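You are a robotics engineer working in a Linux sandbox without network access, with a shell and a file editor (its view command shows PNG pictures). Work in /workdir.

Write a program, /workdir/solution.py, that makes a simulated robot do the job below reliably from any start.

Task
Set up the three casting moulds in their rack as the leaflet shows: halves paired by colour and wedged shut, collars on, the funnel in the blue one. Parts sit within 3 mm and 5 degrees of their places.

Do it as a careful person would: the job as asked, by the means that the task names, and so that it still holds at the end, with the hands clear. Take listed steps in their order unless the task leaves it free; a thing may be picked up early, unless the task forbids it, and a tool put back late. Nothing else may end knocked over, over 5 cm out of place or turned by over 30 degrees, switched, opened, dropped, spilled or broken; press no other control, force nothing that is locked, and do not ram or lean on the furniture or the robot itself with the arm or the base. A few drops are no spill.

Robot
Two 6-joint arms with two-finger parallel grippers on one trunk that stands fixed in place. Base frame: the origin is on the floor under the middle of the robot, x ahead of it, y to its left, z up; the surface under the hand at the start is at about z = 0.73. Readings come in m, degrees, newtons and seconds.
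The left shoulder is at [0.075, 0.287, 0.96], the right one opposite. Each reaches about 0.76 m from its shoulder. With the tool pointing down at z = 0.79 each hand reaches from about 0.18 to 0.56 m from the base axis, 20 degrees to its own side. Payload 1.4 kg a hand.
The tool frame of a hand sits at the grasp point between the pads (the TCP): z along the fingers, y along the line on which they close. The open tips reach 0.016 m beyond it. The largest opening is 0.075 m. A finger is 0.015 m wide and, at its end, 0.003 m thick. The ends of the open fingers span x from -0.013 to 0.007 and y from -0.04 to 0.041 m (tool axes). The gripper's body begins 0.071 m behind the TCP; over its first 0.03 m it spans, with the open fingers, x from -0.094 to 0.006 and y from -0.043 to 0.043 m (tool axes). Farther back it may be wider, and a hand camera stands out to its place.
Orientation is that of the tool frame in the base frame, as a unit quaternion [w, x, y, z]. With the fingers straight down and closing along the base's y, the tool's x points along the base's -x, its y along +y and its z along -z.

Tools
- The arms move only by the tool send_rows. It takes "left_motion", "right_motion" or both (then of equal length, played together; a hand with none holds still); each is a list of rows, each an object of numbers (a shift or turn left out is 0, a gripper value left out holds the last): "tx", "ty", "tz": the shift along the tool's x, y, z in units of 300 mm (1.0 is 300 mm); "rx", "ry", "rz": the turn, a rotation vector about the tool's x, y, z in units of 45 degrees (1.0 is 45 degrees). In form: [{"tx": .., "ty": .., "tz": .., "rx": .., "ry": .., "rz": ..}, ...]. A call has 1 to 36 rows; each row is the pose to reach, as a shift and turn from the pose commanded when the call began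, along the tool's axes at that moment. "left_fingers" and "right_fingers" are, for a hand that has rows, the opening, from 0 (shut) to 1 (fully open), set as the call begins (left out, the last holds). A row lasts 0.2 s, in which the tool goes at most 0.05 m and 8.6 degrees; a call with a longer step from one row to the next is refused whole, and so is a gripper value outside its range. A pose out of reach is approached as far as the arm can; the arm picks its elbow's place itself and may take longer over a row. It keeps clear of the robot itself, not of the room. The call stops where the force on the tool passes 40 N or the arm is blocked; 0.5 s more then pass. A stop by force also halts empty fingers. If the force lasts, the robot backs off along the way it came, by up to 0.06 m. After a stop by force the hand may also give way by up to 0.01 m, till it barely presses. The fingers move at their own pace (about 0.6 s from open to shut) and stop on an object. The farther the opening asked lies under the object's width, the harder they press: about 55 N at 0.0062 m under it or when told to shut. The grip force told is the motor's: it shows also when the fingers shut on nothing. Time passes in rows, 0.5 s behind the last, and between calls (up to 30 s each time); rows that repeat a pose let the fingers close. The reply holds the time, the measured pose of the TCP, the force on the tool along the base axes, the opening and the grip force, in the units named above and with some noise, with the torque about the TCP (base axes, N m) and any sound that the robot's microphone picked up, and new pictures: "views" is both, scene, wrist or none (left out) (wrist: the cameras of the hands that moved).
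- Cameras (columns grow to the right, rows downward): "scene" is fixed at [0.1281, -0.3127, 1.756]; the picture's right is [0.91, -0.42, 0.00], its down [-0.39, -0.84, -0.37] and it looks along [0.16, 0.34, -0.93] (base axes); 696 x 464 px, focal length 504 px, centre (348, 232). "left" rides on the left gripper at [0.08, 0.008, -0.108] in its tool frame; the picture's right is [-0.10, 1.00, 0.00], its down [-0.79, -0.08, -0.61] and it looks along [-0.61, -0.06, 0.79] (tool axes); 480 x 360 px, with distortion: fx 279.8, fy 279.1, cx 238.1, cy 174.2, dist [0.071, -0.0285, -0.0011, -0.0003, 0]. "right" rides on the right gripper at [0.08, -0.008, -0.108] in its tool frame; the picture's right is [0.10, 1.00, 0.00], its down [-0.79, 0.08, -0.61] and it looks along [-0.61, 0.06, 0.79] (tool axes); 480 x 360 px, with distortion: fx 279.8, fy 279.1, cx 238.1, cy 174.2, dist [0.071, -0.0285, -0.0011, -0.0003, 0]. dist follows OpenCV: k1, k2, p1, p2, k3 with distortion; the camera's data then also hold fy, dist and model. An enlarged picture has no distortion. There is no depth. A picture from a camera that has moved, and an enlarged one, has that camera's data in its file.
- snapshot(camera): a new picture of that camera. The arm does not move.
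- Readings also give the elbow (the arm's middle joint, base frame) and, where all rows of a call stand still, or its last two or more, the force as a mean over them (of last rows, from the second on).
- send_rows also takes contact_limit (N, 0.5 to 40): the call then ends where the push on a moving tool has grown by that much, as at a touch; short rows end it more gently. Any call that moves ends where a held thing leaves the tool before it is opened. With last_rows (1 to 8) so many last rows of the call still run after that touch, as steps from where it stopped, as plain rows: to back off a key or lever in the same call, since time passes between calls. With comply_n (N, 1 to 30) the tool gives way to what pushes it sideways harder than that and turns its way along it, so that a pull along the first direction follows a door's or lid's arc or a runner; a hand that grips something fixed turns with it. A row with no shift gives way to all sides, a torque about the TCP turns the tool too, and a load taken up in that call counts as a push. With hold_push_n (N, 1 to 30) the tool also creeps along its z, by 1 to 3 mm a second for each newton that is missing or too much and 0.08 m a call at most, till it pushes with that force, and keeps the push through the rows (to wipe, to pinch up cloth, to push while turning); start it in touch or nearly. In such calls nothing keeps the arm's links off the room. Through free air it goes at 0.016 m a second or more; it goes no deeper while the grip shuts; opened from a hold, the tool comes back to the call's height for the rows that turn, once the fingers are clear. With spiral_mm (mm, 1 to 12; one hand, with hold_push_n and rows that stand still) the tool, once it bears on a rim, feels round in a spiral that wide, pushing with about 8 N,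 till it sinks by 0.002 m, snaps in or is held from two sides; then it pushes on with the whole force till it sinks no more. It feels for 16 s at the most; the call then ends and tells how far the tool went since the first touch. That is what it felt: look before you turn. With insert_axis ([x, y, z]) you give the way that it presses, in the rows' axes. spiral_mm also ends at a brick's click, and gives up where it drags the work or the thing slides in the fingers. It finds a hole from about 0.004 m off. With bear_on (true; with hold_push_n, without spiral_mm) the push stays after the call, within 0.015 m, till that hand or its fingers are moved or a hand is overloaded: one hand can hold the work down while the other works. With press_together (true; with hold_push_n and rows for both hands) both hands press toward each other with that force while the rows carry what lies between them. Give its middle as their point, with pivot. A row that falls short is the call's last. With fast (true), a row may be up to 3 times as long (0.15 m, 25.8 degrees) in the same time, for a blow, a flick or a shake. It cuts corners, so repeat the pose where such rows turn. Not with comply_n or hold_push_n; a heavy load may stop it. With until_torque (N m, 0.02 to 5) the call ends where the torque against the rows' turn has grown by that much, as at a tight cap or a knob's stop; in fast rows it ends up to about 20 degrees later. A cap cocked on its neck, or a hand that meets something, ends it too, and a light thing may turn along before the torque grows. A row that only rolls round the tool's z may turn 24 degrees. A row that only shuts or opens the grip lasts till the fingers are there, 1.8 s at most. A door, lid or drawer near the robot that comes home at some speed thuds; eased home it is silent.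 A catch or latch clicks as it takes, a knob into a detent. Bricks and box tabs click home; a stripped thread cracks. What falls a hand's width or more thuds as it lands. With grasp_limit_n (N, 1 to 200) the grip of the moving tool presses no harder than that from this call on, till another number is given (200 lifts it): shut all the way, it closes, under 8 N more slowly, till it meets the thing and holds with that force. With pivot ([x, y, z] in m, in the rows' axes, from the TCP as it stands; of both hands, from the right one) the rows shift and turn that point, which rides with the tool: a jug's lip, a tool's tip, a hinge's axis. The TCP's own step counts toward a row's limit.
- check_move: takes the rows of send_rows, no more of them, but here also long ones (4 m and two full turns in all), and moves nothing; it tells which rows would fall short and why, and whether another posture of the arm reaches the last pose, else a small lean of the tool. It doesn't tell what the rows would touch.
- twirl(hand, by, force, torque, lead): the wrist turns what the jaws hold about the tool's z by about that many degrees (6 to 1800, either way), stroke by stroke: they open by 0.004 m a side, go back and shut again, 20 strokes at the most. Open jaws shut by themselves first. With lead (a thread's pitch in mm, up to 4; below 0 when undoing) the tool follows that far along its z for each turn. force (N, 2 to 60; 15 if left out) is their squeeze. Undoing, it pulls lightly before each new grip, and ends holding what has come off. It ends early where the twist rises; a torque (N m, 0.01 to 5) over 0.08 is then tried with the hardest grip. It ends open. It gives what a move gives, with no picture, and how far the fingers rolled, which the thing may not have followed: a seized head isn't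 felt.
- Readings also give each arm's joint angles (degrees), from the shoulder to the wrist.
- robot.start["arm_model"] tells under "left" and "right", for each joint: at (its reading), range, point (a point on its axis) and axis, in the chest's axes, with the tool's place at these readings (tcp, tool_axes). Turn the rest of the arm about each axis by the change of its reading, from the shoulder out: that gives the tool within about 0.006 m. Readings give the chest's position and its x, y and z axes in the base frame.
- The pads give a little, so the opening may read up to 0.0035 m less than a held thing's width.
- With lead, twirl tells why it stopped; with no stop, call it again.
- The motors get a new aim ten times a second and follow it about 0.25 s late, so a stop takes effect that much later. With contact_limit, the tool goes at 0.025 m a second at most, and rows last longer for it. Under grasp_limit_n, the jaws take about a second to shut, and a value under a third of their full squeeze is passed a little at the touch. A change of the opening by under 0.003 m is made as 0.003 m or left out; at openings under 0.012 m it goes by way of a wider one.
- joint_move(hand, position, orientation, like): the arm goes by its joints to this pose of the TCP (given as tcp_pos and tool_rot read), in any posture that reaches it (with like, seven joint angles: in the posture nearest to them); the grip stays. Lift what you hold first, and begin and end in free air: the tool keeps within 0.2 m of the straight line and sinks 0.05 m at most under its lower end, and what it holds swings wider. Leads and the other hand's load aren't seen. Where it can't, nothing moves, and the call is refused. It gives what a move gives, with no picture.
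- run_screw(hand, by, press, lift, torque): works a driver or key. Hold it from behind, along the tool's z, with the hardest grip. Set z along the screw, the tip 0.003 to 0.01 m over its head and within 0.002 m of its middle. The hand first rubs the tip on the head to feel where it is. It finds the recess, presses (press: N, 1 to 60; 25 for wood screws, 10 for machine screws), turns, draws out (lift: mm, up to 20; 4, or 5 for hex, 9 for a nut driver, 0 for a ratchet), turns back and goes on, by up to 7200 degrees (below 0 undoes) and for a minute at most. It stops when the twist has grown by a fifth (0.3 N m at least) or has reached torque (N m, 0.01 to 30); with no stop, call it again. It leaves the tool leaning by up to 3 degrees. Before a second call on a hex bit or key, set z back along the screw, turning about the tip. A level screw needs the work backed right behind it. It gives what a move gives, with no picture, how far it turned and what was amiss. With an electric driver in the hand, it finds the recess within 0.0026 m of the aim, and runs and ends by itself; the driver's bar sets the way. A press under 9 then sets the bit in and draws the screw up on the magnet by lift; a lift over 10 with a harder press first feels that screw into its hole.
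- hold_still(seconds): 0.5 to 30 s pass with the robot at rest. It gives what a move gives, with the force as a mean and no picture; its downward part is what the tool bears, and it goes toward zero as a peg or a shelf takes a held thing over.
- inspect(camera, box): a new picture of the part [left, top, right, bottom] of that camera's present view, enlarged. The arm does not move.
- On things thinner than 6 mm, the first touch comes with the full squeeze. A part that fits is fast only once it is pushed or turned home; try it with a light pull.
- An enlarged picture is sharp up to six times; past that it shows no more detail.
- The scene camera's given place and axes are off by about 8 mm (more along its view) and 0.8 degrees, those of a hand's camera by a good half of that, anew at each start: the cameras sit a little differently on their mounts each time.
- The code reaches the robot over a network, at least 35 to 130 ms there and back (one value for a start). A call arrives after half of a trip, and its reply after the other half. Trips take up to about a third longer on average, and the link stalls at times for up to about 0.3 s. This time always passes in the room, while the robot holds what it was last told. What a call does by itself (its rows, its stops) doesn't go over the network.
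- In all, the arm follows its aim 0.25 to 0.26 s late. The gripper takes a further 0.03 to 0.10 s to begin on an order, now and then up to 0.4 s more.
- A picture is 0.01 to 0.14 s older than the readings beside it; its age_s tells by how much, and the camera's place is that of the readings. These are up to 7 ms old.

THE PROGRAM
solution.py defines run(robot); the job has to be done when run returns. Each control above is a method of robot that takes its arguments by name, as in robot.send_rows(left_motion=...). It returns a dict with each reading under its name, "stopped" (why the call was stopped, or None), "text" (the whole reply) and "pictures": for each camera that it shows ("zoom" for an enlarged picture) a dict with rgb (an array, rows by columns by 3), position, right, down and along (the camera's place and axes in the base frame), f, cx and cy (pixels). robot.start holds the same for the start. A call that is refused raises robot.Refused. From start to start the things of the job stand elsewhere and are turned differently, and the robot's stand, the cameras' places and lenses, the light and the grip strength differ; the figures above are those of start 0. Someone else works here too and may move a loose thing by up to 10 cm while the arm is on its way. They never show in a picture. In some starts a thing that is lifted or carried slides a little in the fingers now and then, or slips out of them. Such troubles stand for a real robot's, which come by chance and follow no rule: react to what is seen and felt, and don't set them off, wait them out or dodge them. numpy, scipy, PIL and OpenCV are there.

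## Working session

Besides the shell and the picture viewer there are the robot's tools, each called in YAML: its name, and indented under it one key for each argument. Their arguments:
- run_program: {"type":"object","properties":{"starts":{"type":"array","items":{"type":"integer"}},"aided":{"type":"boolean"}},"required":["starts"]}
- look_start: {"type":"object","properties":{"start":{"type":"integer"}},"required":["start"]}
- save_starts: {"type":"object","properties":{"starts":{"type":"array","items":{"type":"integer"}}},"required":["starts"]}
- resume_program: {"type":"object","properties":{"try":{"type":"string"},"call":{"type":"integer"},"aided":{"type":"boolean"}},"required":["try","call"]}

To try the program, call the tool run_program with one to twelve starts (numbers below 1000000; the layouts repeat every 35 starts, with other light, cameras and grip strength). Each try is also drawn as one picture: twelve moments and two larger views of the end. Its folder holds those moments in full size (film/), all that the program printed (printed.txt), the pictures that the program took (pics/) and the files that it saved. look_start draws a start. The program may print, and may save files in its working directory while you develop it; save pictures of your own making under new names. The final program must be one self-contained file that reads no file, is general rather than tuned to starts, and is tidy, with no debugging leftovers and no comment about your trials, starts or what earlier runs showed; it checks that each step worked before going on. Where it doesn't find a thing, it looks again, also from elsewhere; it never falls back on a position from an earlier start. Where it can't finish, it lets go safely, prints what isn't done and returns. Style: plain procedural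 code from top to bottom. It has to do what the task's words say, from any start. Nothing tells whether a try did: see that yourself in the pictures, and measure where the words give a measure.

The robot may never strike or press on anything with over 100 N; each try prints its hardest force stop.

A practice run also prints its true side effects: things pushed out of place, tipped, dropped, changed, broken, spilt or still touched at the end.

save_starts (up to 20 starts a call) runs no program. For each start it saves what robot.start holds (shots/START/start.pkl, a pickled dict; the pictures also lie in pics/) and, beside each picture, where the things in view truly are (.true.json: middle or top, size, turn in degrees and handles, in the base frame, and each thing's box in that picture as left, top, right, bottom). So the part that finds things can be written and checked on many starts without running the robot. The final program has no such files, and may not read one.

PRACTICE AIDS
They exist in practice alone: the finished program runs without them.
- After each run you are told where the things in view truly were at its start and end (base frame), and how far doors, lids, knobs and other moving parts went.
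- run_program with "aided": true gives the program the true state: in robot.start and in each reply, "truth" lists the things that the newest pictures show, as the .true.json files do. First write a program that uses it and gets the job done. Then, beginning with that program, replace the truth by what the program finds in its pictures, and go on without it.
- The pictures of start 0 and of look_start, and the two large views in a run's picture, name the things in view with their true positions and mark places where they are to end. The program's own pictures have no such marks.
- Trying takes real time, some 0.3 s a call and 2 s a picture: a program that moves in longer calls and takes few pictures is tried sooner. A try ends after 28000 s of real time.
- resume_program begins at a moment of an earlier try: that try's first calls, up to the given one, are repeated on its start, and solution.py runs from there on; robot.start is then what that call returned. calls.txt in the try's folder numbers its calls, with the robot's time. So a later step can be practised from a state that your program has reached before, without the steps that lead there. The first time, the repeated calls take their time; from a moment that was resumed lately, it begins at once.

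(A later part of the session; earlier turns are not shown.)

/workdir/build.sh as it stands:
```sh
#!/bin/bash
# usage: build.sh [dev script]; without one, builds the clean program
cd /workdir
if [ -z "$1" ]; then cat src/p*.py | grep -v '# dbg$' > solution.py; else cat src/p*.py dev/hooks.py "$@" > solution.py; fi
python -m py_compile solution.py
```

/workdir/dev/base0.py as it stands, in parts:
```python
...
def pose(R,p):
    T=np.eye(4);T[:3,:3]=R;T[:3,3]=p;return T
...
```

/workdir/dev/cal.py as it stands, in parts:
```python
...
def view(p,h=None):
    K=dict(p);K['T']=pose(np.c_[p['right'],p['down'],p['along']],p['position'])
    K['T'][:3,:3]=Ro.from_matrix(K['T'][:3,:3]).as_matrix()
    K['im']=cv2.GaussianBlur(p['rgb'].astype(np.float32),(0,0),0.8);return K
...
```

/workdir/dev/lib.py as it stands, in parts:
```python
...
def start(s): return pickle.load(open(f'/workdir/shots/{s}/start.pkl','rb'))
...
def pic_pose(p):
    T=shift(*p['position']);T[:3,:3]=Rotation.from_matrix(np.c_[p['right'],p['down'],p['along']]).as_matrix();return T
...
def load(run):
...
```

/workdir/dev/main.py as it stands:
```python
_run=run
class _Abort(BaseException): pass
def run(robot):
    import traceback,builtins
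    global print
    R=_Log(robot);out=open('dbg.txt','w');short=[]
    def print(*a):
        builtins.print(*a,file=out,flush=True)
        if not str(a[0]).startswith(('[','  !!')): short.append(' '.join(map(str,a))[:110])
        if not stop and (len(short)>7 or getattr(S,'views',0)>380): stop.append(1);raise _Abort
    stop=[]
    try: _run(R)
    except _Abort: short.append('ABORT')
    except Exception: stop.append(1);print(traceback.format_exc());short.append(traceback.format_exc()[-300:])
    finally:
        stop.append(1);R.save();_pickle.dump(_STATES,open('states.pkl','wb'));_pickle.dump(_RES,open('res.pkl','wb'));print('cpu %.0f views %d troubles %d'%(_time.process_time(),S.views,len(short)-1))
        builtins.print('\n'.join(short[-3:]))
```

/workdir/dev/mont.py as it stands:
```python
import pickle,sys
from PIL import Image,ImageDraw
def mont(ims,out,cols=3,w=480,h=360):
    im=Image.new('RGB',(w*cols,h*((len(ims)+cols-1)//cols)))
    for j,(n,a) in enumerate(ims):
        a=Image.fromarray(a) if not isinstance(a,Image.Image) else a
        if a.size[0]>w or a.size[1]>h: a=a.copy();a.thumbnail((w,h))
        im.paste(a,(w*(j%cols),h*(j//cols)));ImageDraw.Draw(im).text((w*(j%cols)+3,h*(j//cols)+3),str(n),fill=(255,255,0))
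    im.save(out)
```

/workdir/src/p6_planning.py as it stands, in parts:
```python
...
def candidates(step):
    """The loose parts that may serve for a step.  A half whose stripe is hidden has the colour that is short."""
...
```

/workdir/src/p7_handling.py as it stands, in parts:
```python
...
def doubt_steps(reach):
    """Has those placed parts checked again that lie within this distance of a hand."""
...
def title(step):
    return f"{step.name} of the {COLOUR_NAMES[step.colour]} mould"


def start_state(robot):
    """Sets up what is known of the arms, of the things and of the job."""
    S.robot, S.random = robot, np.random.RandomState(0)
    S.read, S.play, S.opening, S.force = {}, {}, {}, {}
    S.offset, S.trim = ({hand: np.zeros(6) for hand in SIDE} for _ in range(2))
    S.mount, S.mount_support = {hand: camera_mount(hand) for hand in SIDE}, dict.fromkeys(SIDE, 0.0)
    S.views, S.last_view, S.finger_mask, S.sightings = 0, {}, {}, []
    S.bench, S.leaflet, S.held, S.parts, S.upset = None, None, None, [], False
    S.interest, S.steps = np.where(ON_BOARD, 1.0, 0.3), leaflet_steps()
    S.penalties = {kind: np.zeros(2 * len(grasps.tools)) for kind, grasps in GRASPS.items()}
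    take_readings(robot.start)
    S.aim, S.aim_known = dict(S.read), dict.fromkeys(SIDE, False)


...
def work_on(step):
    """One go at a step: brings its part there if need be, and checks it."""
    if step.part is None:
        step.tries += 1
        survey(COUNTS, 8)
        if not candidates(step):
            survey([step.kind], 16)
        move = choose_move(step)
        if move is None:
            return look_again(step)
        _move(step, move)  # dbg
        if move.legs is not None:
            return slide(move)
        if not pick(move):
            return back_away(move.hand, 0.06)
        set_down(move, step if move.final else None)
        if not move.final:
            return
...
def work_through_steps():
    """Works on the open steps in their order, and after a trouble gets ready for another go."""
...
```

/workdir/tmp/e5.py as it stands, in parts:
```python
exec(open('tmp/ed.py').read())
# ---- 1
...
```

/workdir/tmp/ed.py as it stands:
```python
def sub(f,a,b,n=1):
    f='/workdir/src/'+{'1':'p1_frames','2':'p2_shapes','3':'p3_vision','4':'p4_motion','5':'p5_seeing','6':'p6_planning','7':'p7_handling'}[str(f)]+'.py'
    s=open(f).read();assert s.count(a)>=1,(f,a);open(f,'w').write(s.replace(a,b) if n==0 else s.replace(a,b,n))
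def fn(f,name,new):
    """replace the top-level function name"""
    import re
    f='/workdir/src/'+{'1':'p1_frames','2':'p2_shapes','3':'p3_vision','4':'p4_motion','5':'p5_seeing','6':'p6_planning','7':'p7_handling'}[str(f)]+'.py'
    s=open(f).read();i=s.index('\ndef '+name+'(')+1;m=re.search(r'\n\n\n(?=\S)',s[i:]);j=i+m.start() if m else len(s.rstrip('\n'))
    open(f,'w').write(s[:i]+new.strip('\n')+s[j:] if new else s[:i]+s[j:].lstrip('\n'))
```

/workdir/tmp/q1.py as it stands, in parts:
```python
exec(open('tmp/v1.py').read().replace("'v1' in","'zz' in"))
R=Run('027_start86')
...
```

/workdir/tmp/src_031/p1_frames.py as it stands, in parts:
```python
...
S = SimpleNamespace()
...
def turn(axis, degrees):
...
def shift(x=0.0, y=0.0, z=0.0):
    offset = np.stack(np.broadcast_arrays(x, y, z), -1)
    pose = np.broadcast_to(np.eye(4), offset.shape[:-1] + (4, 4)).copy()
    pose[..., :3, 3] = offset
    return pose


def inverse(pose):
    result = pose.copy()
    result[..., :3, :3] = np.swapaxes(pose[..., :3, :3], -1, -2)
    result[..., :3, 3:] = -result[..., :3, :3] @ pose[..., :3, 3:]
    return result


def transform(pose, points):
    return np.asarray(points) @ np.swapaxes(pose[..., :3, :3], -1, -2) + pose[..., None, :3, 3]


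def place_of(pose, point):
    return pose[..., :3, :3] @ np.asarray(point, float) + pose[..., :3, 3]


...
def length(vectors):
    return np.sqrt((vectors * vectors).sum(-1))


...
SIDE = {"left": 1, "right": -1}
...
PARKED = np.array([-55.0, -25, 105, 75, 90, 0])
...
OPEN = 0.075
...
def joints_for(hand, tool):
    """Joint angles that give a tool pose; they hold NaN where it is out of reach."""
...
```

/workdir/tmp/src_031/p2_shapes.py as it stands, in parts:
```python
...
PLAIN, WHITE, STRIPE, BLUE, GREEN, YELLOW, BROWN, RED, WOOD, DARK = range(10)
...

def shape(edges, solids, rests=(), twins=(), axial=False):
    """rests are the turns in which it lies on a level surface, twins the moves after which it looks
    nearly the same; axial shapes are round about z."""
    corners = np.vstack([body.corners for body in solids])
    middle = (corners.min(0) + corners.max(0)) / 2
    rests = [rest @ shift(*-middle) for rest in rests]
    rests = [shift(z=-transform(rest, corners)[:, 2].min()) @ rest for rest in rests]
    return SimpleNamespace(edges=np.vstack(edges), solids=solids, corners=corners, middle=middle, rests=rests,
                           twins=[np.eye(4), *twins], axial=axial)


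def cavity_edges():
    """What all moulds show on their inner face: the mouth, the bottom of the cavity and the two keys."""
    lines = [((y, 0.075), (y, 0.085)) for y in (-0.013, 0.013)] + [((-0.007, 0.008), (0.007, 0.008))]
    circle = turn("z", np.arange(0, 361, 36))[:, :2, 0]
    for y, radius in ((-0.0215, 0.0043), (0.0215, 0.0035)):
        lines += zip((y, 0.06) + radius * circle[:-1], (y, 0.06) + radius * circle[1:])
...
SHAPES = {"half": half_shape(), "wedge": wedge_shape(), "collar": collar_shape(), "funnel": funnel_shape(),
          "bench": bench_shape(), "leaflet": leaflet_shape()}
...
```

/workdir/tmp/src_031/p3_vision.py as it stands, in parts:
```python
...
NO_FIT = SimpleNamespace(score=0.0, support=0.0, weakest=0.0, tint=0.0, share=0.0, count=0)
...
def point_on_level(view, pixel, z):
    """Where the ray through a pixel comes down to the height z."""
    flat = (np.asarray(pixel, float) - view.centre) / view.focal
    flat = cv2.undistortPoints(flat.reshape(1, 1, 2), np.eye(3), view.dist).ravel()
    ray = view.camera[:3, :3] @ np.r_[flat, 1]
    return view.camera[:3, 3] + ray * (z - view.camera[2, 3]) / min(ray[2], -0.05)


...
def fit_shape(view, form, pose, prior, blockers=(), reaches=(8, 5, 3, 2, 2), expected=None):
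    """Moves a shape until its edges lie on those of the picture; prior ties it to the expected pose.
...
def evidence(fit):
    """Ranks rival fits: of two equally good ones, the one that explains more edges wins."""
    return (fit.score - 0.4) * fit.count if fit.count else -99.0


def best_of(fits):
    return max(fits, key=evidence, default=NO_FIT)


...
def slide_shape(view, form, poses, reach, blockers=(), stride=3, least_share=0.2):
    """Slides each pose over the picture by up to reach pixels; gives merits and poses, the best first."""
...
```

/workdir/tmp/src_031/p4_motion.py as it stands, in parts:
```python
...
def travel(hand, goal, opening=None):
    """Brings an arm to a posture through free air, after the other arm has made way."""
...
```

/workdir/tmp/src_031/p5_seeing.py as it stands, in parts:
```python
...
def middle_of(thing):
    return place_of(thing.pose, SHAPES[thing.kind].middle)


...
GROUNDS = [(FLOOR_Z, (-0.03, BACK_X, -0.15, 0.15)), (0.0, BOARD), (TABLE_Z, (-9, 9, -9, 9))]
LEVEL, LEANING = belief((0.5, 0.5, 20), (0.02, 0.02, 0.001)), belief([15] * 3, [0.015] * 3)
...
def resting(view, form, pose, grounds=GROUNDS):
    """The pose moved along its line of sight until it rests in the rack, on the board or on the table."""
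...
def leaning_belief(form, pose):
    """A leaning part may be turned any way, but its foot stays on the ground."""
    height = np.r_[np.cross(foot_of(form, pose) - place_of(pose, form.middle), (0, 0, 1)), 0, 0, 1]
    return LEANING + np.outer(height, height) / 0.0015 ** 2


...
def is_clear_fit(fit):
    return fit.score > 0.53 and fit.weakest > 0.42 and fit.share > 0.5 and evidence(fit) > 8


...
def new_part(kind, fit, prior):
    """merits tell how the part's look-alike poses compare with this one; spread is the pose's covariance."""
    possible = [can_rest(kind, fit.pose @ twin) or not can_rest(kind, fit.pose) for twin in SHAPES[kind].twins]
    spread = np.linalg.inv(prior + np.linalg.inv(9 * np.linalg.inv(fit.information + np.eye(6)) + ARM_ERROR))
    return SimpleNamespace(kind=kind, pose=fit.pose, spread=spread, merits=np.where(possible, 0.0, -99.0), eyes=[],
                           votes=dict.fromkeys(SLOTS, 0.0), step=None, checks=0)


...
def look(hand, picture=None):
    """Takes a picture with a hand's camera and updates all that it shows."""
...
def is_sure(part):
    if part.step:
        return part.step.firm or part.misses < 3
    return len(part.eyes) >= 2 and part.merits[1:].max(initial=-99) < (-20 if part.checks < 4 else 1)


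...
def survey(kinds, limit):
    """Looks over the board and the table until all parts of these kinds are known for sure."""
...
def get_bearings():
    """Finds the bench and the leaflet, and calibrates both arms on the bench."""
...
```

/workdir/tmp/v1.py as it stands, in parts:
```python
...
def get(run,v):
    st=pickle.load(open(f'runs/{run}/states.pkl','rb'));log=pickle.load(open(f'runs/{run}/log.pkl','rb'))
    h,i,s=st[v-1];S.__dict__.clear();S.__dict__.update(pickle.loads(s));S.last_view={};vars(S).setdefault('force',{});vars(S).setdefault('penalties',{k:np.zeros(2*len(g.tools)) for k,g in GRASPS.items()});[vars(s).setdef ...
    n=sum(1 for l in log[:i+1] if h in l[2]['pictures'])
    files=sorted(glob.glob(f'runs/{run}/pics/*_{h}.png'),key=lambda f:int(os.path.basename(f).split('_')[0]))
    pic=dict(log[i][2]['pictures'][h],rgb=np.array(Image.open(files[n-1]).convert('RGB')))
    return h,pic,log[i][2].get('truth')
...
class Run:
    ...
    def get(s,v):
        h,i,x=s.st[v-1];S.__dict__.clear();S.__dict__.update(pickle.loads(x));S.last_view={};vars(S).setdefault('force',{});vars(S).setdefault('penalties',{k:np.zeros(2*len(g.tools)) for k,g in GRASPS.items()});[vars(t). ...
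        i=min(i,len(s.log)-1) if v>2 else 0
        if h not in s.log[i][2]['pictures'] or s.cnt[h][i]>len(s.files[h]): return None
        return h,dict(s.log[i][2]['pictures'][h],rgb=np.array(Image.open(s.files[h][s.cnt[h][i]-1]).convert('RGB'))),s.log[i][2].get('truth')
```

```bash
cd /workdir && cat dev/lib.py | head -60; sed -n '/^def make_view/,/^def /p;/^def fit_shape/,/^def slide_shape/p' src/p3_vision.py; sed -n '/^def _tracked/,/^def /p' dev/hooks.py; awk '$1>=545 && $1<=640' runs/034_start169/calls.txt | grep -v -E 'send_rows|snapshot'; ls runs/034_start169/pics | sort -n | awk -F_ '$1>560 && $1<690' | grep png | tr '\n' ' '
```

```text
import pickle,json,sys,time,glob,os
from PIL import Image,ImageDraw
for _f in sorted(glob.glob('/workdir/src/p*.py')): exec(compile(open(_f).read(),_f,'exec'))
exec(open('/workdir/dev/mont.py').read())
np.set_printoptions(precision=4,suppress=True,linewidth=200)
def start(s): return pickle.load(open(f'/workdir/shots/{s}/start.pkl','rb'))
def truth_of(s):
    t={}
    for c in ('scene','left','right'):
        for x in json.load(open(f'/workdir/shots/{s%35}/pics/000_{c}.true.json'))['things']: t[(x['name'],tuple(x['centre']))]=x
    return list(t.values())
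def pic_pose(p):
    T=shift(*p['position']);T[:3,:3]=Rotation.from_matrix(np.c_[p['right'],p['down'],p['along']]).as_matrix();return T
def overlay(view,items,sc=2,crop=None):
    im=cv2.resize((255*(np.clip(view.smooth,0,255)/255)**.75).astype(np.uint8),None,fx=sc,fy=sc,interpolation=cv2.INTER_CUBIC)
    for k,(form,pose) in enumerate(items):
        for u in edges_in_view(view,form,pose,view.blockers).pixels:
            cv2.circle(im,(int((u[0]+.5)*sc*8-4),int((u[1]+.5)*sc*8-4)),8,[(255,0,255),(0,255,255),(255,0,0)][k%3],-1,cv2.LINE_AA,3)
    if crop: im=im[crop[1]*sc:crop[3]*sc,crop[0]*sc:crop[2]*sc]
    return im
exec(open('/workdir/dev/hooks.py').read())
DATA=['011_start0','011_start10','011_start18','012_start8','012_start16','012_start24','012_start26','012_start60','012_start68']
def load(run):
    log=pickle.load(open(f'/workdir/runs/{run}/log.pkl','rb'));out=[];S.force={};S.read={};S.play={};S.opening={};S.held=None;prev=None;dirs={h:np.zeros(6) for h in SIDE}
    files={c:sorted(glob.glob(f'/workdir/runs/{run}/pics/*_{c}.png'),key=lambda f:int(os.path.basename(f).split('_')[0])) for c in ('left','right','scene','zoom')}
    for i,(name,k,m,tag) in enumerate(log):
        if 'left_tcp_pos' in m:
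            take_readings(m)
            if prev:
                for h in SIDE: dirs[h]=np.where(abs(S.read[h]-prev[h])>.3,np.sign(S.read[h]-prev[h]),dirs[h])
            prev=dict(S.read)
        for c,p in m['pictures'].items():
            if not files[c]: continue
            f=files[c].pop(0)
            h=c if c in SIDE else k.get('camera') if c=='zoom' else None
            out.append(SimpleNamespace(i=i,cam=c,hand=h,file=f,p=p,q=S.read.get(h),opening=S.opening.get(h),dirs=dirs.get(h),truth=m.get('truth'),tag=tag))
    return out
def picture(o): return dict(o.p,rgb=np.array(Image.open(o.file).convert('RGB')))
def run_truth(run,obs):
    tt={}
    for o in obs:
        for t in o.truth or []: tt[t['name'],tuple(np.round(t['centre'],2))]=t
    return _true_things(tt.values())
def reset():
    S.__dict__.clear();S.force={};S.read={};S.play={};S.opening={};S.offset={h:np.zeros(6) for h in SIDE};S.mount={h:camera_mount(h) for h in SIDE};S.mount_support={h:0 for h in SIDE};S.sightings=[];S.bench=S.leaflet=S.held=None;S.parts=[];S.table=.73;S.random=np.random.RandomState(0);S.last_view={};S.views=0;S.interest=np.where(ON_BOARD,1.,.3);S.upset=False;S.trim={h:np.zeros(6) for h in SIDE};S.steps=leaflet_steps()
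def at(o): S.read[o.hand]=o.q;S.opening[o.hand]=o.opening;S.play[o.hand]=-PLAY*o.dirs
def make_view(picture, camera, blockers=()):
    smooth = cv2.GaussianBlur(picture["rgb"].astype(np.float32), (0, 0), 0.7)
    return SimpleNamespace(camera=camera, blockers=list(blockers), smooth=smooth, colours=colour_maps(smooth),
                           focal=np.array([picture["f"], picture.get("fy", picture["f"])]),
                           centre=np.array([picture["cx"], picture["cy"]]) - 0.5,
                           dist=np.array(picture.get("dist", np.zeros(5)), float),
                           size=np.array(smooth.shape[1::-1]), features=None)


def project(view, points):
def fit_shape(view, form, pose, prior, blockers=(), reaches=(8, 5, 3, 2, 2), expected=None):
    """Moves a shape until its edges lie on those of the picture; prior ties it to the expected pose.
    support is the share of its edges that the picture backs, weakest the least such share in any direction."""
    expected = pose if expected is None else expected
    blockers = in_the_way(view, view.blockers + list(blockers), form, pose)
    for reach in reaches:
        seen = edges_in_view(view, form, pose, blockers)
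        if len(seen.points) < 12:
            return NO_FIT
        offsets, strength = match_edges(view, seen, reach)
        middle = place_of(pose, form.middle)
        local = transform(inverse(view.camera), seen.points)
        scaled = seen.normals * view.focal / local[:, 2:]
        slope = np.c_[scaled, -(scaled * local[:, :2]).sum(1) / local[:, 2]] @ view.camera[:3, :3].T
        jacobian = np.c_[np.cross(seen.points - middle, slope), slope]
        drift = change_between(expected, pose, form.middle)
        step, noise = np.zeros(6), max(1.0, reach / 2)
        for spread in (1.0, 0.5, 0.3, 0.3, 0.3):
            weight = np.sqrt(strength) / (1 + ((offsets - jacobian @ step) / (spread * reach)) ** 2) ** 2 / noise ** 2
            information = (jacobian.T * weight) @ jacobian
            step = np.linalg.solve(information + prior, (jacobian.T * weight) @ offsets - prior @ drift)
        pose = nudged(pose, form.middle, step)
    backing = np.sqrt(strength) * np.exp(-((offsets - jacobian @ step) / 0.9) ** 2)
    facing = (seen.normals @ turn("z", np.arange(0, 180, 15))[:, :2, 0].T) ** 4
    support, weakest = backing.mean(), (backing @ facing / (facing.sum(0) + 0.5)).min()
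    tint = tint_of(view, seen)
    return SimpleNamespace(pose=pose, score=support * min(1.0, 0.25 + tint), support=support, weakest=weakest,
                           tint=tint, share=seen.share, count=len(seen.points), information=information, seen=seen)


def evidence(fit):
    """Ranks rival fits: of two equally good ones, the one that explains more edges wins."""
    return (fit.score - 0.4) * fit.count if fit.count else -99.0


def best_of(fits):
    return max(fits, key=evidence, default=NO_FIT)


def feature_maps(view):
    """The colour maps followed by maps of edges in eight directions, all widened for a coarse search."""
    if view.features is None:
        light = view.smooth.mean(-1) + 40
        dx, dy = (cv2.Sobel(view.smooth, -1, i, 1 - i, scale=0.125) for i in (1, 0))
        xx, xy, yy = (dx * dx).sum(-1), (dx * dy).sum(-1), (dy * dy).sum(-1)
        strength = ramp(np.sqrt(xx + yy) / light, 0.02, 0.09)
        direction = np.arctan2(2 * xy, xx - yy)
        edges = [strength * ramp(np.cos(direction - k * np.pi / 4), 0.3, 0.85) for k in range(8)]
        edges = [cv2.dilate(layer.astype(np.float32), np.ones((2, 2)), anchor=(0, 0)) for layer in edges]
        layers = [cv2.GaussianBlur(layer, (0, 0), 1.2) for layer in list(view.colours) + edges]
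        view.features = np.pad(np.stack(layers), ((0, 0), (64, 64), (64, 64)))
    return view.features


def slide_shape(view, form, poses, reach, blockers=(), stride=3, least_share=0.2):
def _tracked(view,part,fit,seen): pass
def _held(view,fit): S.heldfit=fit
561_left.png 563_left.png 565_left.png 568_right.png 572_left.png 574_left.png 576_left.png 579_right.png 582_left.png 584_left.png 586_left.png 588_left.png 591_left.png 593_left.png 595_left.png 597_left.png 599_left.png 601_left.png 603_left.png 605_left.png 607_left.png 609_left.png 612_left.png 614_left.png 616_left.png 618_left.png 620_left.png 622_left.png 624_left.png 626_left.png 628_left.png 630_left.png 632_left.png 636_right.png 638_right.png 640_right.png 642_right.png 645_left.png 647_left.png 649_left.png 651_left.png 653_left.png 655_left.png 658_left.png 660_left.png 662_left.png 664_left.png 666_left.png 668_left.png 670_left.png 672_left.png 674_left.png 676_left.png 679_left.png 682_right.png 684_right.png 687_left.png 689_left.png 
```

```bash
cd /workdir && cat > tmp/l1.py <<'E'
# offline views of the lost wedge of 034_start169
exec(open('dev/lib.py').read())
st=start(169)
class Rb: start=st
def fresh():
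    S.__dict__.clear();start_state(Rb)
def tool_of(r,h):
    w,x,y,z=r[h+'_tool_rot'];T=shift(*r[h+'_tcp_pos']);T[:3,:3]=Rotation.from_quat([x,y,z,w]).as_matrix();return T
M={h:inverse(tool_of(st,h))@pic_pose(st['pictures'][h]) for h in SIDE}
FS=sorted([f for f in glob.glob('runs/034_start169/pics/*_*.png') if 'scene' not in f],key=lambda f:int(os.path.basename(f).split('_')[0]))
num=lambda f:int(os.path.basename(f).split('_')[0])
def pic(f):
    h='left' if 'left' in f else 'right';j=json.load(open(f[:-4]+'.json'));j['rgb']=np.array(Image.open(f).convert('RGB'))
    S.read[h]=joints_for(h,pic_pose(j)@inverse(M[h]));S.opening[h]=OPEN;return h,j
def inject():
    S.parts=[]
    for s in S.steps[:8]:
        p=new_part(s.kind,SimpleNamespace(pose=S.bench.pose@s.pose,information=np.eye(6)*1e7),LEVEL)
        p.misses,p.seen_in,p.step,p.fit=0,-1,s,NO_FIT;p.merits[1:]=-99;p.votes[s.colour]=99
        s.part,s.done,s.good,s.presses,s.firm=p,True,True,1,s.colour!=YELLOW;S.parts.append(p)
def prepare():
    fresh()
    if os.path.exists('tmp/l1.pkl'):
        S.__dict__.update(pickle.load(open('tmp/l1.pkl','rb')))
    else:
        for f in FS[:14]: look(*pic(f))
        pickle.dump({k:getattr(S,k) for k in 'mount mount_support offset sightings bench leaflet'.split()},open('tmp/l1.pkl','wb'))
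    inject();S.upset=True
if 'l1' in sys.argv[0]:
    prepare();print(S.bench.pose[:3,3],S.mount_support)
    _sp=search_part
    def search_part(view,kind,pixel,blockers,grounds):
        t=time.time();r=_sp(view,kind,pixel,blockers,grounds);f=r[0]
        if kind=='wedge' and f.count and length(place_of(f.pose,SHAPES[kind].middle)-(0.307,0.253,0.783))<.05:
            print('   ',kind,'LEVEL' if r[1] is LEVEL else 'lean','score %.2f weak %.2f share %.2f n %d'%(f.score,f.weakest,f.share,f.count),(place_of(f.pose,SHAPES[kind].middle)*1e3).round(),f.pose[2,:3].round(2),'%.1fs'%(time.time()-t))
        return r
    for f in FS:
        if num(f) in (672,676,682,684,687,694,704,711,731,750,757,774,780,783,793,795):
            if hasattr(S,'lost'): S.lost={'wedge'}
            print(os.path.basename(f));look(*pic(f))
            for p in S.parts:
                if p.kind=='wedge' and not p.step: print('  =>',(middle_of(p)*1e3).round(1),p.pose[2,:3].round(2),p.pose[0,:3].round(2),len(p.eyes),p.merits.round(),is_sure(p))
E
timeout 560 python tmp/l1.py 2>&1 | grep -v '^\[' | tail -60
```

```text
Traceback (most recent call last):
  File "/workdir/tmp/l1.py", line 30, in <module>
    prepare();print(S.bench.pose[:3,3],S.mount_support)
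    ~~~~~~~^^
  File "/workdir/tmp/l1.py", line 26, in prepare
    for f in FS[:14]: look(*pic(f))
                      ~~~~^^^^^^^^^
  File "<string>", line 54, in look
AttributeError: type object 'Rb' has no attribute 'log'
```

```bash
cd /workdir && sed -i 's/^class Rb: start=st/class Rb: start=st;log=[]/' tmp/l1.py && sed -n 48,60p dev/hooks.py | cut -c1-220; timeout 560 python tmp/l1.py 2>&1 | grep -v '^\[' | tail -60
```

```text
    _p(step.name,COLOUR_NAMES[step.colour],m.hand,'final' if m.final else 'VIA '+_f(m.end[:3,3]),'cost %.1f'%m.cost,'from',_f(m.start[:3,3]),'w%.0f'%(m.width*1e3)+'~'*(not np.allclose(m.entry,m.grasp)),'tilt %.0f>%.0f'%t
def _surveyed(): _p('surveyed',len(S.parts),'parts',[k for k in COUNTS if not is_complete(k)],'leaflet',S.leaflet and S.leaflet.sure,'mount',S.mount_support)

import copy as _copy
_STATES=[];_look=look
def look(hand,picture=None):
    if hasattr(S,'robot'): _STATES.append((hand,len(S.robot.log),_pickle.dumps({k:v for k,v in vars(S).items() if k not in('robot','last_view','finger_mask','reply')})))
    return _look(hand,picture)
def _truth_near(p):
    th=_true_things(S.robot.truth or [])
    if th and not hasattr(S,'B'):
        B=[t for l in S.robot.log for t in _true_things(l[2].get('truth') or []) if t.kind=='bench']
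        if B: S.B=B[0].pose
672_left.png
    wedge LEVEL score 0.64 weak 0.25 share 0.60 n 57 [282. 269. 748.] [ 0.82 -0.    0.57] 0.2s
676_left.png
    wedge LEVEL score 0.68 weak 0.05 share 0.63 n 74 [312. 263. 762.] [-0. -1.  0.] 0.2s
  => [ 355.3 -136.   745.4] [ 0.99 -0.    0.16] [-0.15 -0.31  0.94] 1 [0. 0.] False
682_right.png
  => [ 356.  -135.5  745.2] [ 0.99 -0.    0.16] [-0.15 -0.3   0.94] 1 [0. 0.] False
684_right.png
    wedge LEVEL score 0.44 weak 0.09 share 0.98 n 47 [320. 244. 776.] [ 0. -0.  1.] 0.2s
    wedge LEVEL score 0.43 weak 0.18 share 0.94 n 45 [322. 267. 776.] [-0. -0.  1.] 0.2s
    wedge LEVEL score 0.39 weak 0.39 share 1.00 n 45 [318. 210. 761.] [-0.  1.  0.] 0.2s
  => [ 356.  -135.4  744.5] [ 0.99 -0.    0.16] [-0.15 -0.3   0.94] 1 [0. 0.] False
687_left.png
    wedge LEVEL score 0.74 weak 0.37 share 0.61 n 71 [306. 271. 761.] [0. 1. 0.] 0.2s
  => [ 355.9 -135.4  744.9] [ 0.99 -0.    0.16] [-0.15 -0.31  0.94] 1 [0. 0.] False
694_right.png
  => [ 356.8 -134.6  746.1] [ 0.99 -0.    0.16] [-0.15 -0.3   0.94] 1 [0. 0.] False
704_left.png
  => [ 356.7 -134.6  746.8] [ 0.99 -0.    0.16] [-0.15 -0.3   0.94] 1 [0. 0.] False
711_right.png
  => [ 357.2 -134.3  747. ] [ 0.99 -0.    0.16] [-0.15 -0.3   0.94] 1 [0. 0.] False
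731_left.png
    wedge lean score 0.78 weak 0.37 share 0.77 n 65 [318. 258. 784.] [ 0.02 -0.44  0.9 ] 0.2s
  => [ 357.3 -134.4  747.1] [ 0.99 -0.    0.16] [-0.15 -0.3   0.94] 1 [0. 0.] False
750_right.png
  => [ 357.6 -134.   746.7] [ 0.99 -0.    0.16] [-0.15 -0.3   0.94] 1 [0. 0.] False
757_right.png
  => [ 358.  -133.6  746.4] [ 0.99 -0.    0.16] [-0.15 -0.3   0.94] 1 [0. 0.] False
774_left.png
    wedge LEVEL score 0.55 weak 0.46 share 0.63 n 76 [276. 253. 752.] [-1. -0.  0.] 0.3s
    wedge LEVEL score 0.39 weak 0.26 share 0.65 n 66 [305. 240. 763.] [-0. -1. -0.] 0.3s
    wedge LEVEL score 0.26 weak 0.21 share 0.83 n 100 [311. 218. 770.] [-0.82 -0.    0.57] 0.2s
  => [ 358.1 -133.7  746.3] [ 0.99 -0.    0.16] [-0.15 -0.3   0.94] 1 [0. 0.] False
  => [276.5 253.4 751.8] [-1. -0.  0.] [ 0.   -0.59  0.81] 1 [0. 0.] False
780_right.png
    wedge LEVEL score 0.50 weak 0.21 share 0.77 n 37 [304. 247. 770.] [-0.82  0.    0.57] 0.3s
  => [ 358.4 -133.4  746.4] [ 0.99 -0.    0.16] [-0.15 -0.3   0.94] 1 [0. 0.] False
783_left.png
  => [ 358.4 -133.4  746.4] [ 0.99 -0.    0.16] [-0.15 -0.3   0.94] 1 [0. 0.] False
793_left.png
    wedge LEVEL score 0.82 weak 0.30 share 0.62 n 30 [312. 260. 763.] [-0.  1.  0.] 0.2s
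  => [ 358.5 -133.6  746.5] [ 0.99 -0.    0.16] [-0.15 -0.3   0.94] 1 [0. 0.] False
795_left.png
    wedge lean score 0.68 weak 0.52 share 1.00 n 120 [317. 259. 784.] [ 0.01 -0.58  0.82] 0.4s
    wedge LEVEL score 0.72 weak 0.44 share 0.36 n 42 [310. 245. 763.] [-0. -1.  0.] 0.3s
  => [ 358.6 -133.7  746.5] [ 0.99 -0.    0.16] [-0.15 -0.3   0.94] 1 [0. 0.] False
  => [317.3 258.9 783.8] [ 0.01 -0.58  0.82] [-1.    0.01  0.02] 1 [0. 0.] False
```

```bash
cd /workdir && cp -r src tmp/src_034 && python - <<'E'
exec(open('tmp/ed.py').read())
fn(2,'shape','''
def shape(edges, solids, rests=(), twins=(), axial=False):
    """rests are the turns in which it lies on a level surface, twins the moves after which it looks
    nearly the same; axial shapes are round about z.  In its leans it is tipped over one of its edges."""
    corners = np.vstack([body.corners for body in solids])
    middle = (corners.min(0) + corners.max(0)) / 2
    tips = np.array([30, 60, 120, 150, 210, 240, 300, 330])
    leans = turn("y", tips[:4]) if axial else [*turn("x", tips), *turn("y", tips), *turn("y", 90) @ turn("z", tips)]

    def on_ground(turns):
        poses = [pose @ shift(*-middle) for pose in turns]
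        return [shift(z=-transform(pose, corners)[:, 2].min()) @ pose for pose in poses]

    return SimpleNamespace(edges=np.vstack(edges), solids=solids, corners=corners, middle=middle, axial=axial,
                           rests=on_ground(rests), leans=on_ground(leans), twins=[np.eye(4), *twins])
''')
fn(5,'search_part','''
def likely_poses(view, form, rests, pixel, height, blockers):
    """The poses near a pixel that suit a picture best, for a shape that lies in one of these ways at a height."""
    found = []
    for rest in rests:
        spot = point_on_level(view, pixel, height + 1.6 * place_of(rest, form.middle)[2])
        scale = view.focal[0] / length(spot - view.camera[:3, 3])
        reach = int(0.8 * length(form.corners - form.middle).max() * scale)
        poses = shift(*spot[:2], height) @ turn("z", np.arange(0, 360, 12)) @ rest
        if form.axial and abs(rest[2, 2]) > 0.99:
            poses = shift(z=np.array([-0.012, 0, 0.012])) @ poses[0]
        found += slide_shape(view, form, poses, reach, blockers, max(2, round(2e-3 * scale)))[:3]
    return [pose for _, pose in sorted(found, key=lambda item: -item[0])[:7]]


def search_part(view, kind, pixel, blockers, grounds):
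    """Tries every way in which a part can lie near a pixel; gives the best fit and the belief behind it.
    A part that is lost may have come to lean in any way."""
    form, height = SHAPES[kind], S.bench.pose[2, 3] + (0.0 if grounds is GROUNDS else grounds[0][0])
    starts = likely_poses(view, form, form.rests, pixel, height, blockers)
    level = best_of(fit_shape(view, form, resting(view, form, pose, grounds), LEVEL, blockers) for pose in starts)
    if kind == S.lost:
        level = level if is_clear_fit(level) else NO_FIT
        starts += likely_poses(view, form, form.leans, pixel, height, blockers)
    if kind == S.lost or 0.3 < level.score < 0.72:
        leaning = best_of(fit_shape(view, form, pose, LEANING, blockers, (10, 8, 5, 5, 3, 2, 2)) for pose in starts)
        if leaning.score > level.score + 0.13:
            pose = resting(view, form, leaning.pose, grounds)
            prior = leaning_belief(form, pose)
            leaning = fit_shape(view, form, pose, prior, blockers, (4, 3, 2, 2))
            if leaning.score > level.score + 0.1 and evidence(leaning) > evidence(level):
                return leaning, prior, kind
    return level, LEVEL, kind
''')
sub(7,'''    S.bench, S.leaflet, S.held, S.parts, S.upset = None, None, None, [], False
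''','''    S.bench, S.leaflet, S.held, S.parts, S.upset, S.lost = None, None, None, [], False, None
''')
sub(7,'''        if not candidates(step):
            survey([step.kind], 16)
''','''        if not candidates(step):
            S.lost = step.kind
            survey([step.kind], 16)
            S.lost = None
''')
E
sed -i "s/if hasattr(S,'lost'): S.lost={'wedge'}/S.lost='wedge'/; s/if p.kind=='wedge' and not p.step: print/if p.kind=='wedge' and not p.step and p.seen_in==S.views: print/" tmp/l1.py; grep -n NO_FIT src/p3_vision.py | head -2; timeout 560 python tmp/l1.py 2>&1 | grep -v '^\[' | tail -60
```

```text
5:NO_FIT = SimpleNamespace(score=0.0, support=0.0, weakest=0.0, tint=0.0, share=0.0, count=0)
156:            return NO_FIT
672_left.png
    wedge lean score 0.89 weak 0.55 share 0.49 n 59 [318. 259. 782.] [-0.01 -0.59  0.81] 0.8s
676_left.png
    wedge lean score 0.63 weak 0.32 share 0.74 n 86 [311. 266. 766.] [ 0.11 -0.98  0.14] 0.8s
  => [ 355.3 -136.   745.4] [ 0.99 -0.    0.16] [-0.15 -0.31  0.94] 1 [0. 0.] False
682_right.png
    wedge lean score 0.60 weak 0.17 share 0.83 n 70 [314. 250. 775.] [ 0.48 -0.2   0.86] 0.8s
684_right.png
    wedge lean score 0.51 weak 0.40 share 0.98 n 47 [321. 236. 781.] [-0.05 -0.38  0.92] 0.7s
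    wedge lean score 0.85 weak 0.58 share 0.77 n 37 [318. 276. 781.] [-0.07  0.68  0.73] 0.7s
  => [317.8 276.4 781.1] [-0.07  0.68  0.73] [ 0.99 -0.01  0.11] 1 [0. 0.] False
687_left.png
  => [314.  259.5 783.4] [-0.13  0.59  0.8 ] [0.99 0.   0.16] 2 [  0. -12.] False
694_right.png
  => [314.1 261.3 784.8] [-0.13  0.59  0.8 ] [ 0.99 -0.    0.16] 3 [  0. -17.] False
704_left.png
  => [313.  261.4 785.6] [-0.13  0.59  0.8 ] [ 0.99 -0.01  0.17] 4 [  0. -21.] True
711_right.png
  => [351.   -9.5 771.9] [0.56 0.01 0.83] [-0.49 -0.8   0.34] 1 [0. 0.] False
731_left.png
  => [313.  261.8 785.8] [-0.13  0.59  0.8 ] [ 0.99 -0.01  0.16] 5 [  0. -22.] True
750_right.png
  => [313.3 262.3 785.4] [-0.13  0.59  0.8 ] [ 0.99 -0.01  0.17] 6 [  0. -28.] True
757_right.png
  => [313.3 262.6 785.1] [-0.13  0.59  0.8 ] [ 0.99 -0.01  0.17] 7 [  0. -36.] True
774_left.png
    wedge lean score 0.23 weak 0.25 share 0.74 n 62 [318. 242. 778.] [-0.49 -0.06  0.87] 0.9s
    wedge lean score 0.30 weak 0.18 share 0.66 n 67 [327. 223. 768.] [ 0.18  0.98 -0.1 ] 0.9s
  => [312.8 261.5 785.2] [-0.13  0.59  0.8 ] [ 0.99 -0.    0.16] 8 [  0. -50.] True
780_right.png
  => [312.8 262.  785.2] [-0.13  0.59  0.8 ] [ 0.99 -0.01  0.17] 9 [  0. -87.] True
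783_left.png
793_left.png
  => [312.7 260.2 785.5] [-0.13  0.59  0.8 ] [ 0.99 -0.    0.16] 10 [   0. -107.] True
795_left.png
    wedge lean score 0.85 weak 0.81 share 0.56 n 67 [311. 258. 784.] [-0.12  0.58  0.8 ] 1.3s
  => [312.5 259.5 785.5] [-0.13  0.59  0.8 ] [ 0.99 -0.01  0.16] 10 [   0. -156.] True
```

```bash
cd /workdir && sed -n 626,634p runs/034_start169/calls.txt && cat > tmp/inj_main.py <<'E'
def _run(robot):
    robot.start=dict(robot.hold_still(seconds=0.5))
    robot.start['pictures']={h:robot.snapshot(camera=h)['pictures'][h] for h in SIDE}
    start_state(robot)
    global find_new_parts
    fnp=find_new_parts;find_new_parts=lambda view:None
    get_bearings()
    find_new_parts=fnp
    for s in S.steps[:8]:
        p=new_part(s.kind,SimpleNamespace(pose=S.bench.pose@s.pose,information=np.eye(6)*1e7),LEVEL)
        p.misses,p.seen_in,p.step,p.fit=0,-1,s,NO_FIT;p.merits[1:]=-99;p.votes[s.colour]=99
        s.part,s.done,s.good,s.presses,s.firm=p,True,True,1,s.colour!=YELLOW;S.parts.append(p)
    S.upset=True
    work_through_steps();doubt_steps(np.inf);work_through_steps()
    for hand in SIDE: travel(hand,PARKED)
    print('Not done',[title(s) for s in S.steps if not(s.done and s.good)])
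E
./build.sh dev/main.py tmp/inj_main.py; sed -n '/^class _Log/,/^def /p' dev/hooks.py | cut -c1-200
```

```text
626 1453.9 s send_rows
627 1458.7 s send_rows
628 1458.8 s snapshot
629 1467.3 s send_rows
630 1467.4 s snapshot
631 1474.8 s send_rows
632 1474.8 s snapshot
633 1481.7 s send_rows
634 1487.2 s send_rows
class _Log:
    def __init__(s,robot):
        s.r=robot;s.start=robot.start;s.Refused=robot.Refused;s.log=[];s.truth=robot.start.get('truth');s.note(None,{},robot.start)
    def note(s,name,k,r):
        m={x:v for x,v in r.items() if x not in ('pictures','text')}
        m['pictures']={c:{x:v for x,v in p.items() if x!='rgb'} for c,p in (r.get('pictures') or {}).items()}
        if r.get('truth'): s.truth=r['truth']
        s.log.append((name,{x:v for x,v in k.items() if 'motion' not in x},m,dict(getattr(S,'aim',{}))))
    def __getattr__(s,name):
        def f(**k):
            r=getattr(s.r,name)(**k);s.note(name,k,r)
            if r.get('stopped') or 'out of reach' in r.get('text',''): print('  !!',len(s.log)-1,r.get('stopped'),[l for l in r['text'].split('\n') if 'reach' in l or 'stop' in l])
            return r
        return f
    def save(s): _pickle.dump(s.log,open('log.pkl','wb'))
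def _true_things(truth,z0=.742):
```

resume_program:
  try: "034_start169"
  call: 630
  aided: true

```text
start 169: the program ran to its end; ended at 1903 s after 232 calls; force stops 0; side effects: none; picture: runs/036_start169/film.png
truly, at the start (base frame, m): blue-striped mould half middle [0.545, 0.596, 0.784], turned 156.0 degrees; blue-striped mould half middle [0.475, 0.073, 0.784], turned -110.0 degrees; wooden wedge middle [0.306, 0.355, 0.777], turned -90.0 degrees; pouring collar middle [0.401, 0.666, 0.755], turned -133.0 degrees; green-striped mould half middle [0.561, 0.399, 0.784], turned -102.0 degrees; green-striped mould half middle [0.546, -0.057, 0.784], turned -156.0 degrees; wooden wedge middle [0.306, 0.28, 0.777], turned -90.0 degrees; pouring collar middle [0.38, 0.523, 0.755], turned -99.0 degrees; yellow-striped mould half middle [0.517, 0.529, 0.784], turned -177.0 degrees; yellow-striped mould half middle [0.461, -0.111, 0.784], turned -78.0 degrees; wooden wedge middle [0.306, 0.205, 0.777], turned -90.0 degrees; pouring collar middle [0.338, 0.109, 0.755], turned -114.0 degrees; slip funnel middle [0.361, -0.044, 0.772], turned -134.0 degrees; casting mould board middle [0.425, 0.28, 0.748], turned -90.0 degrees; casting rack middle [0.469, 0.28, 0.777], turned -90.0 degrees
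truly, at the end (base frame, m): blue-striped mould half middle [0.463, 0.38, 0.804], turned 90.0 degrees; blue-striped mould half middle [0.488, 0.379, 0.804], turned -90.0 degrees; wooden wedge middle [0.438, 0.38, 0.801], turned -90.0 degrees; pouring collar middle [0.475, 0.38, 0.852], turned -177.0 degrees; green-striped mould half middle [0.463, 0.281, 0.804], turned 90.0 degrees; green-striped mould half middle [0.488, 0.28, 0.804], turned -90.0 degrees; wooden wedge middle [0.438, 0.179, 0.8], turned -90.0 degrees; pouring collar middle [0.476, 0.181, 0.852], turned 3.0 degrees; yellow-striped mould half middle [0.463, 0.181, 0.804], turned 90.0 degrees; yellow-striped mould half middle [0.488, 0.181, 0.804], turned -90.0 degrees; wooden wedge middle [0.438, 0.28, 0.801], turned -90.0 degrees; pouring collar middle [0.475, 0.281, 0.852], turned -80.0 degrees; slip funnel middle [0.475, 0.379, 0.875], turned -157.0 degrees
Not done []
cpu 125 views 77 troubles 0
```

```bash
cd /workdir && ./build.sh && d=$(ls -d runs/035_* | tail -1) && cut -c1-170 $d/dbg.txt | head -50
```

```text
ls: cannot access 'runs/035_*': No such file or directory
cut: /dbg.txt: No such file or directory
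```

```bash
cd /workdir && cat src/p*.py | grep -v '# dbg$' | diff - solution.py && echo "solution.py is the clean build"; cut -c1-160 runs/036_start169/dbg.txt | head -32
```

```text
solution.py is the clean build
[56 v25] wedge yellow left final cost 2.5 from (-157.3 -7.4 12.7) w40 tilt 38>24
[58 v26]   pick 0.035 seen 0.89 (-0.3 0.1 0.3) 1.2deg gap 5.3
[61 v27]   pick 0.0 seen 0.87 (-0.2 -0.1 -0.7) 0.9deg gap 6.0
[65 v27]   grip 39.5 of 40.0, 28N res (0.7 0.8 0.1)
[73 v30]   lined 0.1deg (-0.3 -1.4 0.3) res (-0.8 1.1 -1.1) held 0.96 n78 bench
[75 v31]   lined 0.2deg (1.0 0.3 0.5) res (-0.7 0.1 -0.6) held 0.97 n78 bench
[79 v32]   lowered 0.5deg (-1.6 1.0 -2.4) res (3.1 -0.8 2.0) F [-1.6, 2.0, 1.6] held 0.95
[84 v33]   CHECK wedge y (0.0 -0.6 1.4) (0.6 -0.1 0.0) e0.29 u0.46 s0.77 n58 TRUE (-0.5 -1.0 0.0) 0
[90 v34]   pressed 4 res (-1.6 0.8 -0.9) F [-2.7, 0.0, 3.4]
[91 v34]   pressed 8 res (-1.7 0.8 0.3) F [3.3, -0.8, 5.1]
[92 v34]   pressed 14 res (-1.7 1.6 -0.1) F [3.5, -1.8, 10.0]
[93 v34]   pressed 20 res (-1.8 2.5 -0.4) F [-0.3, -2.2, 14.9]
[97 v35]   CHECK wedge y (-0.4 -0.5 -0.7) (0.6 0.1 -0.1) e0.19 u0.88 s0.79 n48 TRUE (-0.5 -1.0 -2.0) 0
[99 v36]   CHECK wedge y (-0.3 -0.4 -0.4) (0.7 0.0 -0.1) e0.15 u0.78 s0.68 n30 TRUE (-0.5 -1.0 -2.0) 0
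[99 v36] collar blue left final cost 1.1 from (-69.1 388.0 0.6) w39 tilt 18>18
[101 v37]   pick 0.035 seen 0.93 (0.5 -0.5 1.0) 0.0deg gap 15.7
[107 v39] collar blue left final cost 1.5 from (-156.4 387.6 2.2) w39 tilt 21>24
[109 v40]   pick 0.035 seen 0.92 (0.1 -0.1 1.3) 0.5deg gap 3.5
[112 v41]   pick 0.0 seen 0.92 (-0.2 1.3 2.6) 0.4deg gap 5.5
[116 v41]   grip 37.9 of 39.0, 17N res (-1.9 -2.2 -1.8)
[124 v44]   lined 0.5deg (1.6 -2.4 1.6) res (-1.3 0.6 -0.9) held 0.87 n61 bench
[126 v45]   lined 0.4deg (0.7 0.8 -1.5) res (-1.3 1.0 1.0) held 0.80 n62 bench
[129 v46]   lowered 0.3deg (0.4 0.8 -1.1) res (0.6 0.1 2.6) F [0.6, 0.6, 2.2] held 0.87
[134 v47]   CHECK collar b (-0.2 -0.3 -0.1) (0.1 -0.1 0.0) e0.14 u0.72 s0.89 n60 TRUE (-0.5 -0.0 -0.0) 0
[134 v47] collar green left final cost 1.1 from (-130.6 -172.0 0.6) w39 tilt 18>18
[136 v48]   pick 0.035 seen 0.94 (0.5 -3.0 0.6) 0.0deg gap 15.3
[139 v49]   pick 0.0 seen 0.94 (0.6 -2.9 1.6) 0.1deg gap 16.3
[143 v49]   grip 37.8 of 39.0, 16N res (-0.5 0.4 -0.2)
[151 v52]   lined 0.1deg (-0.0 -0.0 0.6) res (-0.4 0.2 -0.6) held 0.85 n63 bench
[153 v53]   lowered 0.4deg (-0.4 -0.6 -0.7) res (0.0 0.5 1.9) F [-4.1, 1.4, 1.1] held 0.85
[158 v54]   CHECK collar g (-0.4 0.6 -0.1) (-0.1 -0.1 -0.0) e0.24 u0.71 s0.92 n63 TRUE (-0.5 1.0 -0.0) 0
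[158 v54] collar yellow right VIA (-150.0 -180.0 0.0) cost 3.4 from (2.2 -53.0 134.0) w28 tilt 66>24
```

```bash
cd /workdir && cut -c1-160 runs/036_start169/dbg.txt | sed -n '32,44p'; cat > tmp/q2.py <<'E'
exec(open('tmp/v1.py').read().replace("'v1' in","'zz' in"))
st=pickle.load(open('runs/036_start169/states.pkl','rb'))
prev=None
for v,(h,i,x) in enumerate(st,1):
    s=pickle.loads(x)
    if not s['bench']: continue
    d=[(p.kind,tuple(int(a) for a in (place_of(inverse(s['bench'].pose)@p.pose,SHAPES[p.kind].middle)*1e3).round(-1)),len(p.eyes)) for p in s['parts'] if not p.step and p.kind in('half','wedge')]
    if d!=prev: print('before v',v,s.get('lost'),d,[ '%.2f/%.2f/%.2f/%d'%(p.fit.score,p.fit.weakest,p.fit.share,p.fit.count) for p in s['parts'] if not p.step and p.kind=='half'])
    prev=d
E
python tmp/q2.py | cut -c1-260
```

```text
[158 v54] collar yellow right VIA (-150.0 -180.0 0.0) cost 3.4 from (2.2 -53.0 134.0) w28 tilt 66>24
[162 v55] collar yellow left final cost 1.1 from (-89.5 244.4 0.2) w39 tilt 30>30
[165 v56]   pick 0.035 seen 0.88 (-2.3 -0.5 1.4) 0.1deg gap 16.6
[169 v57]   pick 0.0 seen 0.92 (-1.6 0.6 2.4) 0.0deg gap 17.6
[173 v57]   grip 37.1 of 39.0, 16N res (-1.1 0.7 0.0)
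[182 v60]   lined 0.3deg (1.0 0.6 1.0) res (-1.0 -0.2 -0.1) held 0.89 n64 bench
[184 v61]   lined 0.2deg (0.6 -0.8 0.1) res (-1.0 0.7 -0.2) held 0.90 n64 bench
[186 v62]   lowered 0.5deg (-0.4 -0.6 -0.8) res (1.1 -0.6 2.1) F [1.4, -0.6, 2.7] held 0.95
[191 v63]   CHECK collar y (-0.0 1.1 0.5) (-0.2 -0.2 0.0) e0.36 u0.68 s0.94 n66 TRUE (0.5 1.0 -0.0) 0
[191 v63] funnel blue left final cost 0.3 from (-108.2 -329.3 0.8) w56 tilt 18>18
[193 v64]   pick 0.035 seen 0.74 (0.5 4.0 1.8) 0.3deg gap 23.5
[196 v65]   pick 0.0 seen 0.79 (-0.1 3.6 2.2) 0.4deg gap 23.9
[200 v65]   grip 55.2 of 56.0, 17N res (0.2 -0.1 1.9)
before v 2 None [] []
before v 20 None [('half', (-50, -100, 130), 1)] ['0.59/0.45/0.53/85']
before v 23 wedge [('wedge', (-160, -30, 40), 1)] []
before v 24 wedge [('wedge', (-160, -30, 40), 2)] []
before v 25 wedge [('wedge', (-160, -30, 40), 3)] []
before v 27 None [('wedge', (-160, -30, 40), 4)] []
before v 28 None [('wedge', (-160, -30, 140), 5)] []
before v 29 None [('wedge', (-40, -100, 150), 5)] []
before v 30 None [('wedge', (-30, -100, 100), 5)] []
before v 31 None [('wedge', (-40, -100, 100), 5)] []
before v 32 None [('wedge', (-30, -100, 70), 5)] []
before v 33 None [] []
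before v 35 None [('half', (0, -60, 130), 1)] ['0.79/0.67/0.51/25']
before v 36 None [('half', (0, -50, 130), 1)] ['0.83/0.70/0.51/20']
before v 37 None [] []
before v 41 None [('half', (-280, 440, 20), 1)] ['0.68/0.55/0.71/59']
before v 55 None [('half', (-280, 440, 20), 1), ('half', (0, -100, 130), 1)] ['0.68/0.55/0.71/59', '0.86/0.78/0.66/40']
before v 56 None [('half', (-280, 440, 20), 1)] ['0.68/0.55/0.71/59']
```

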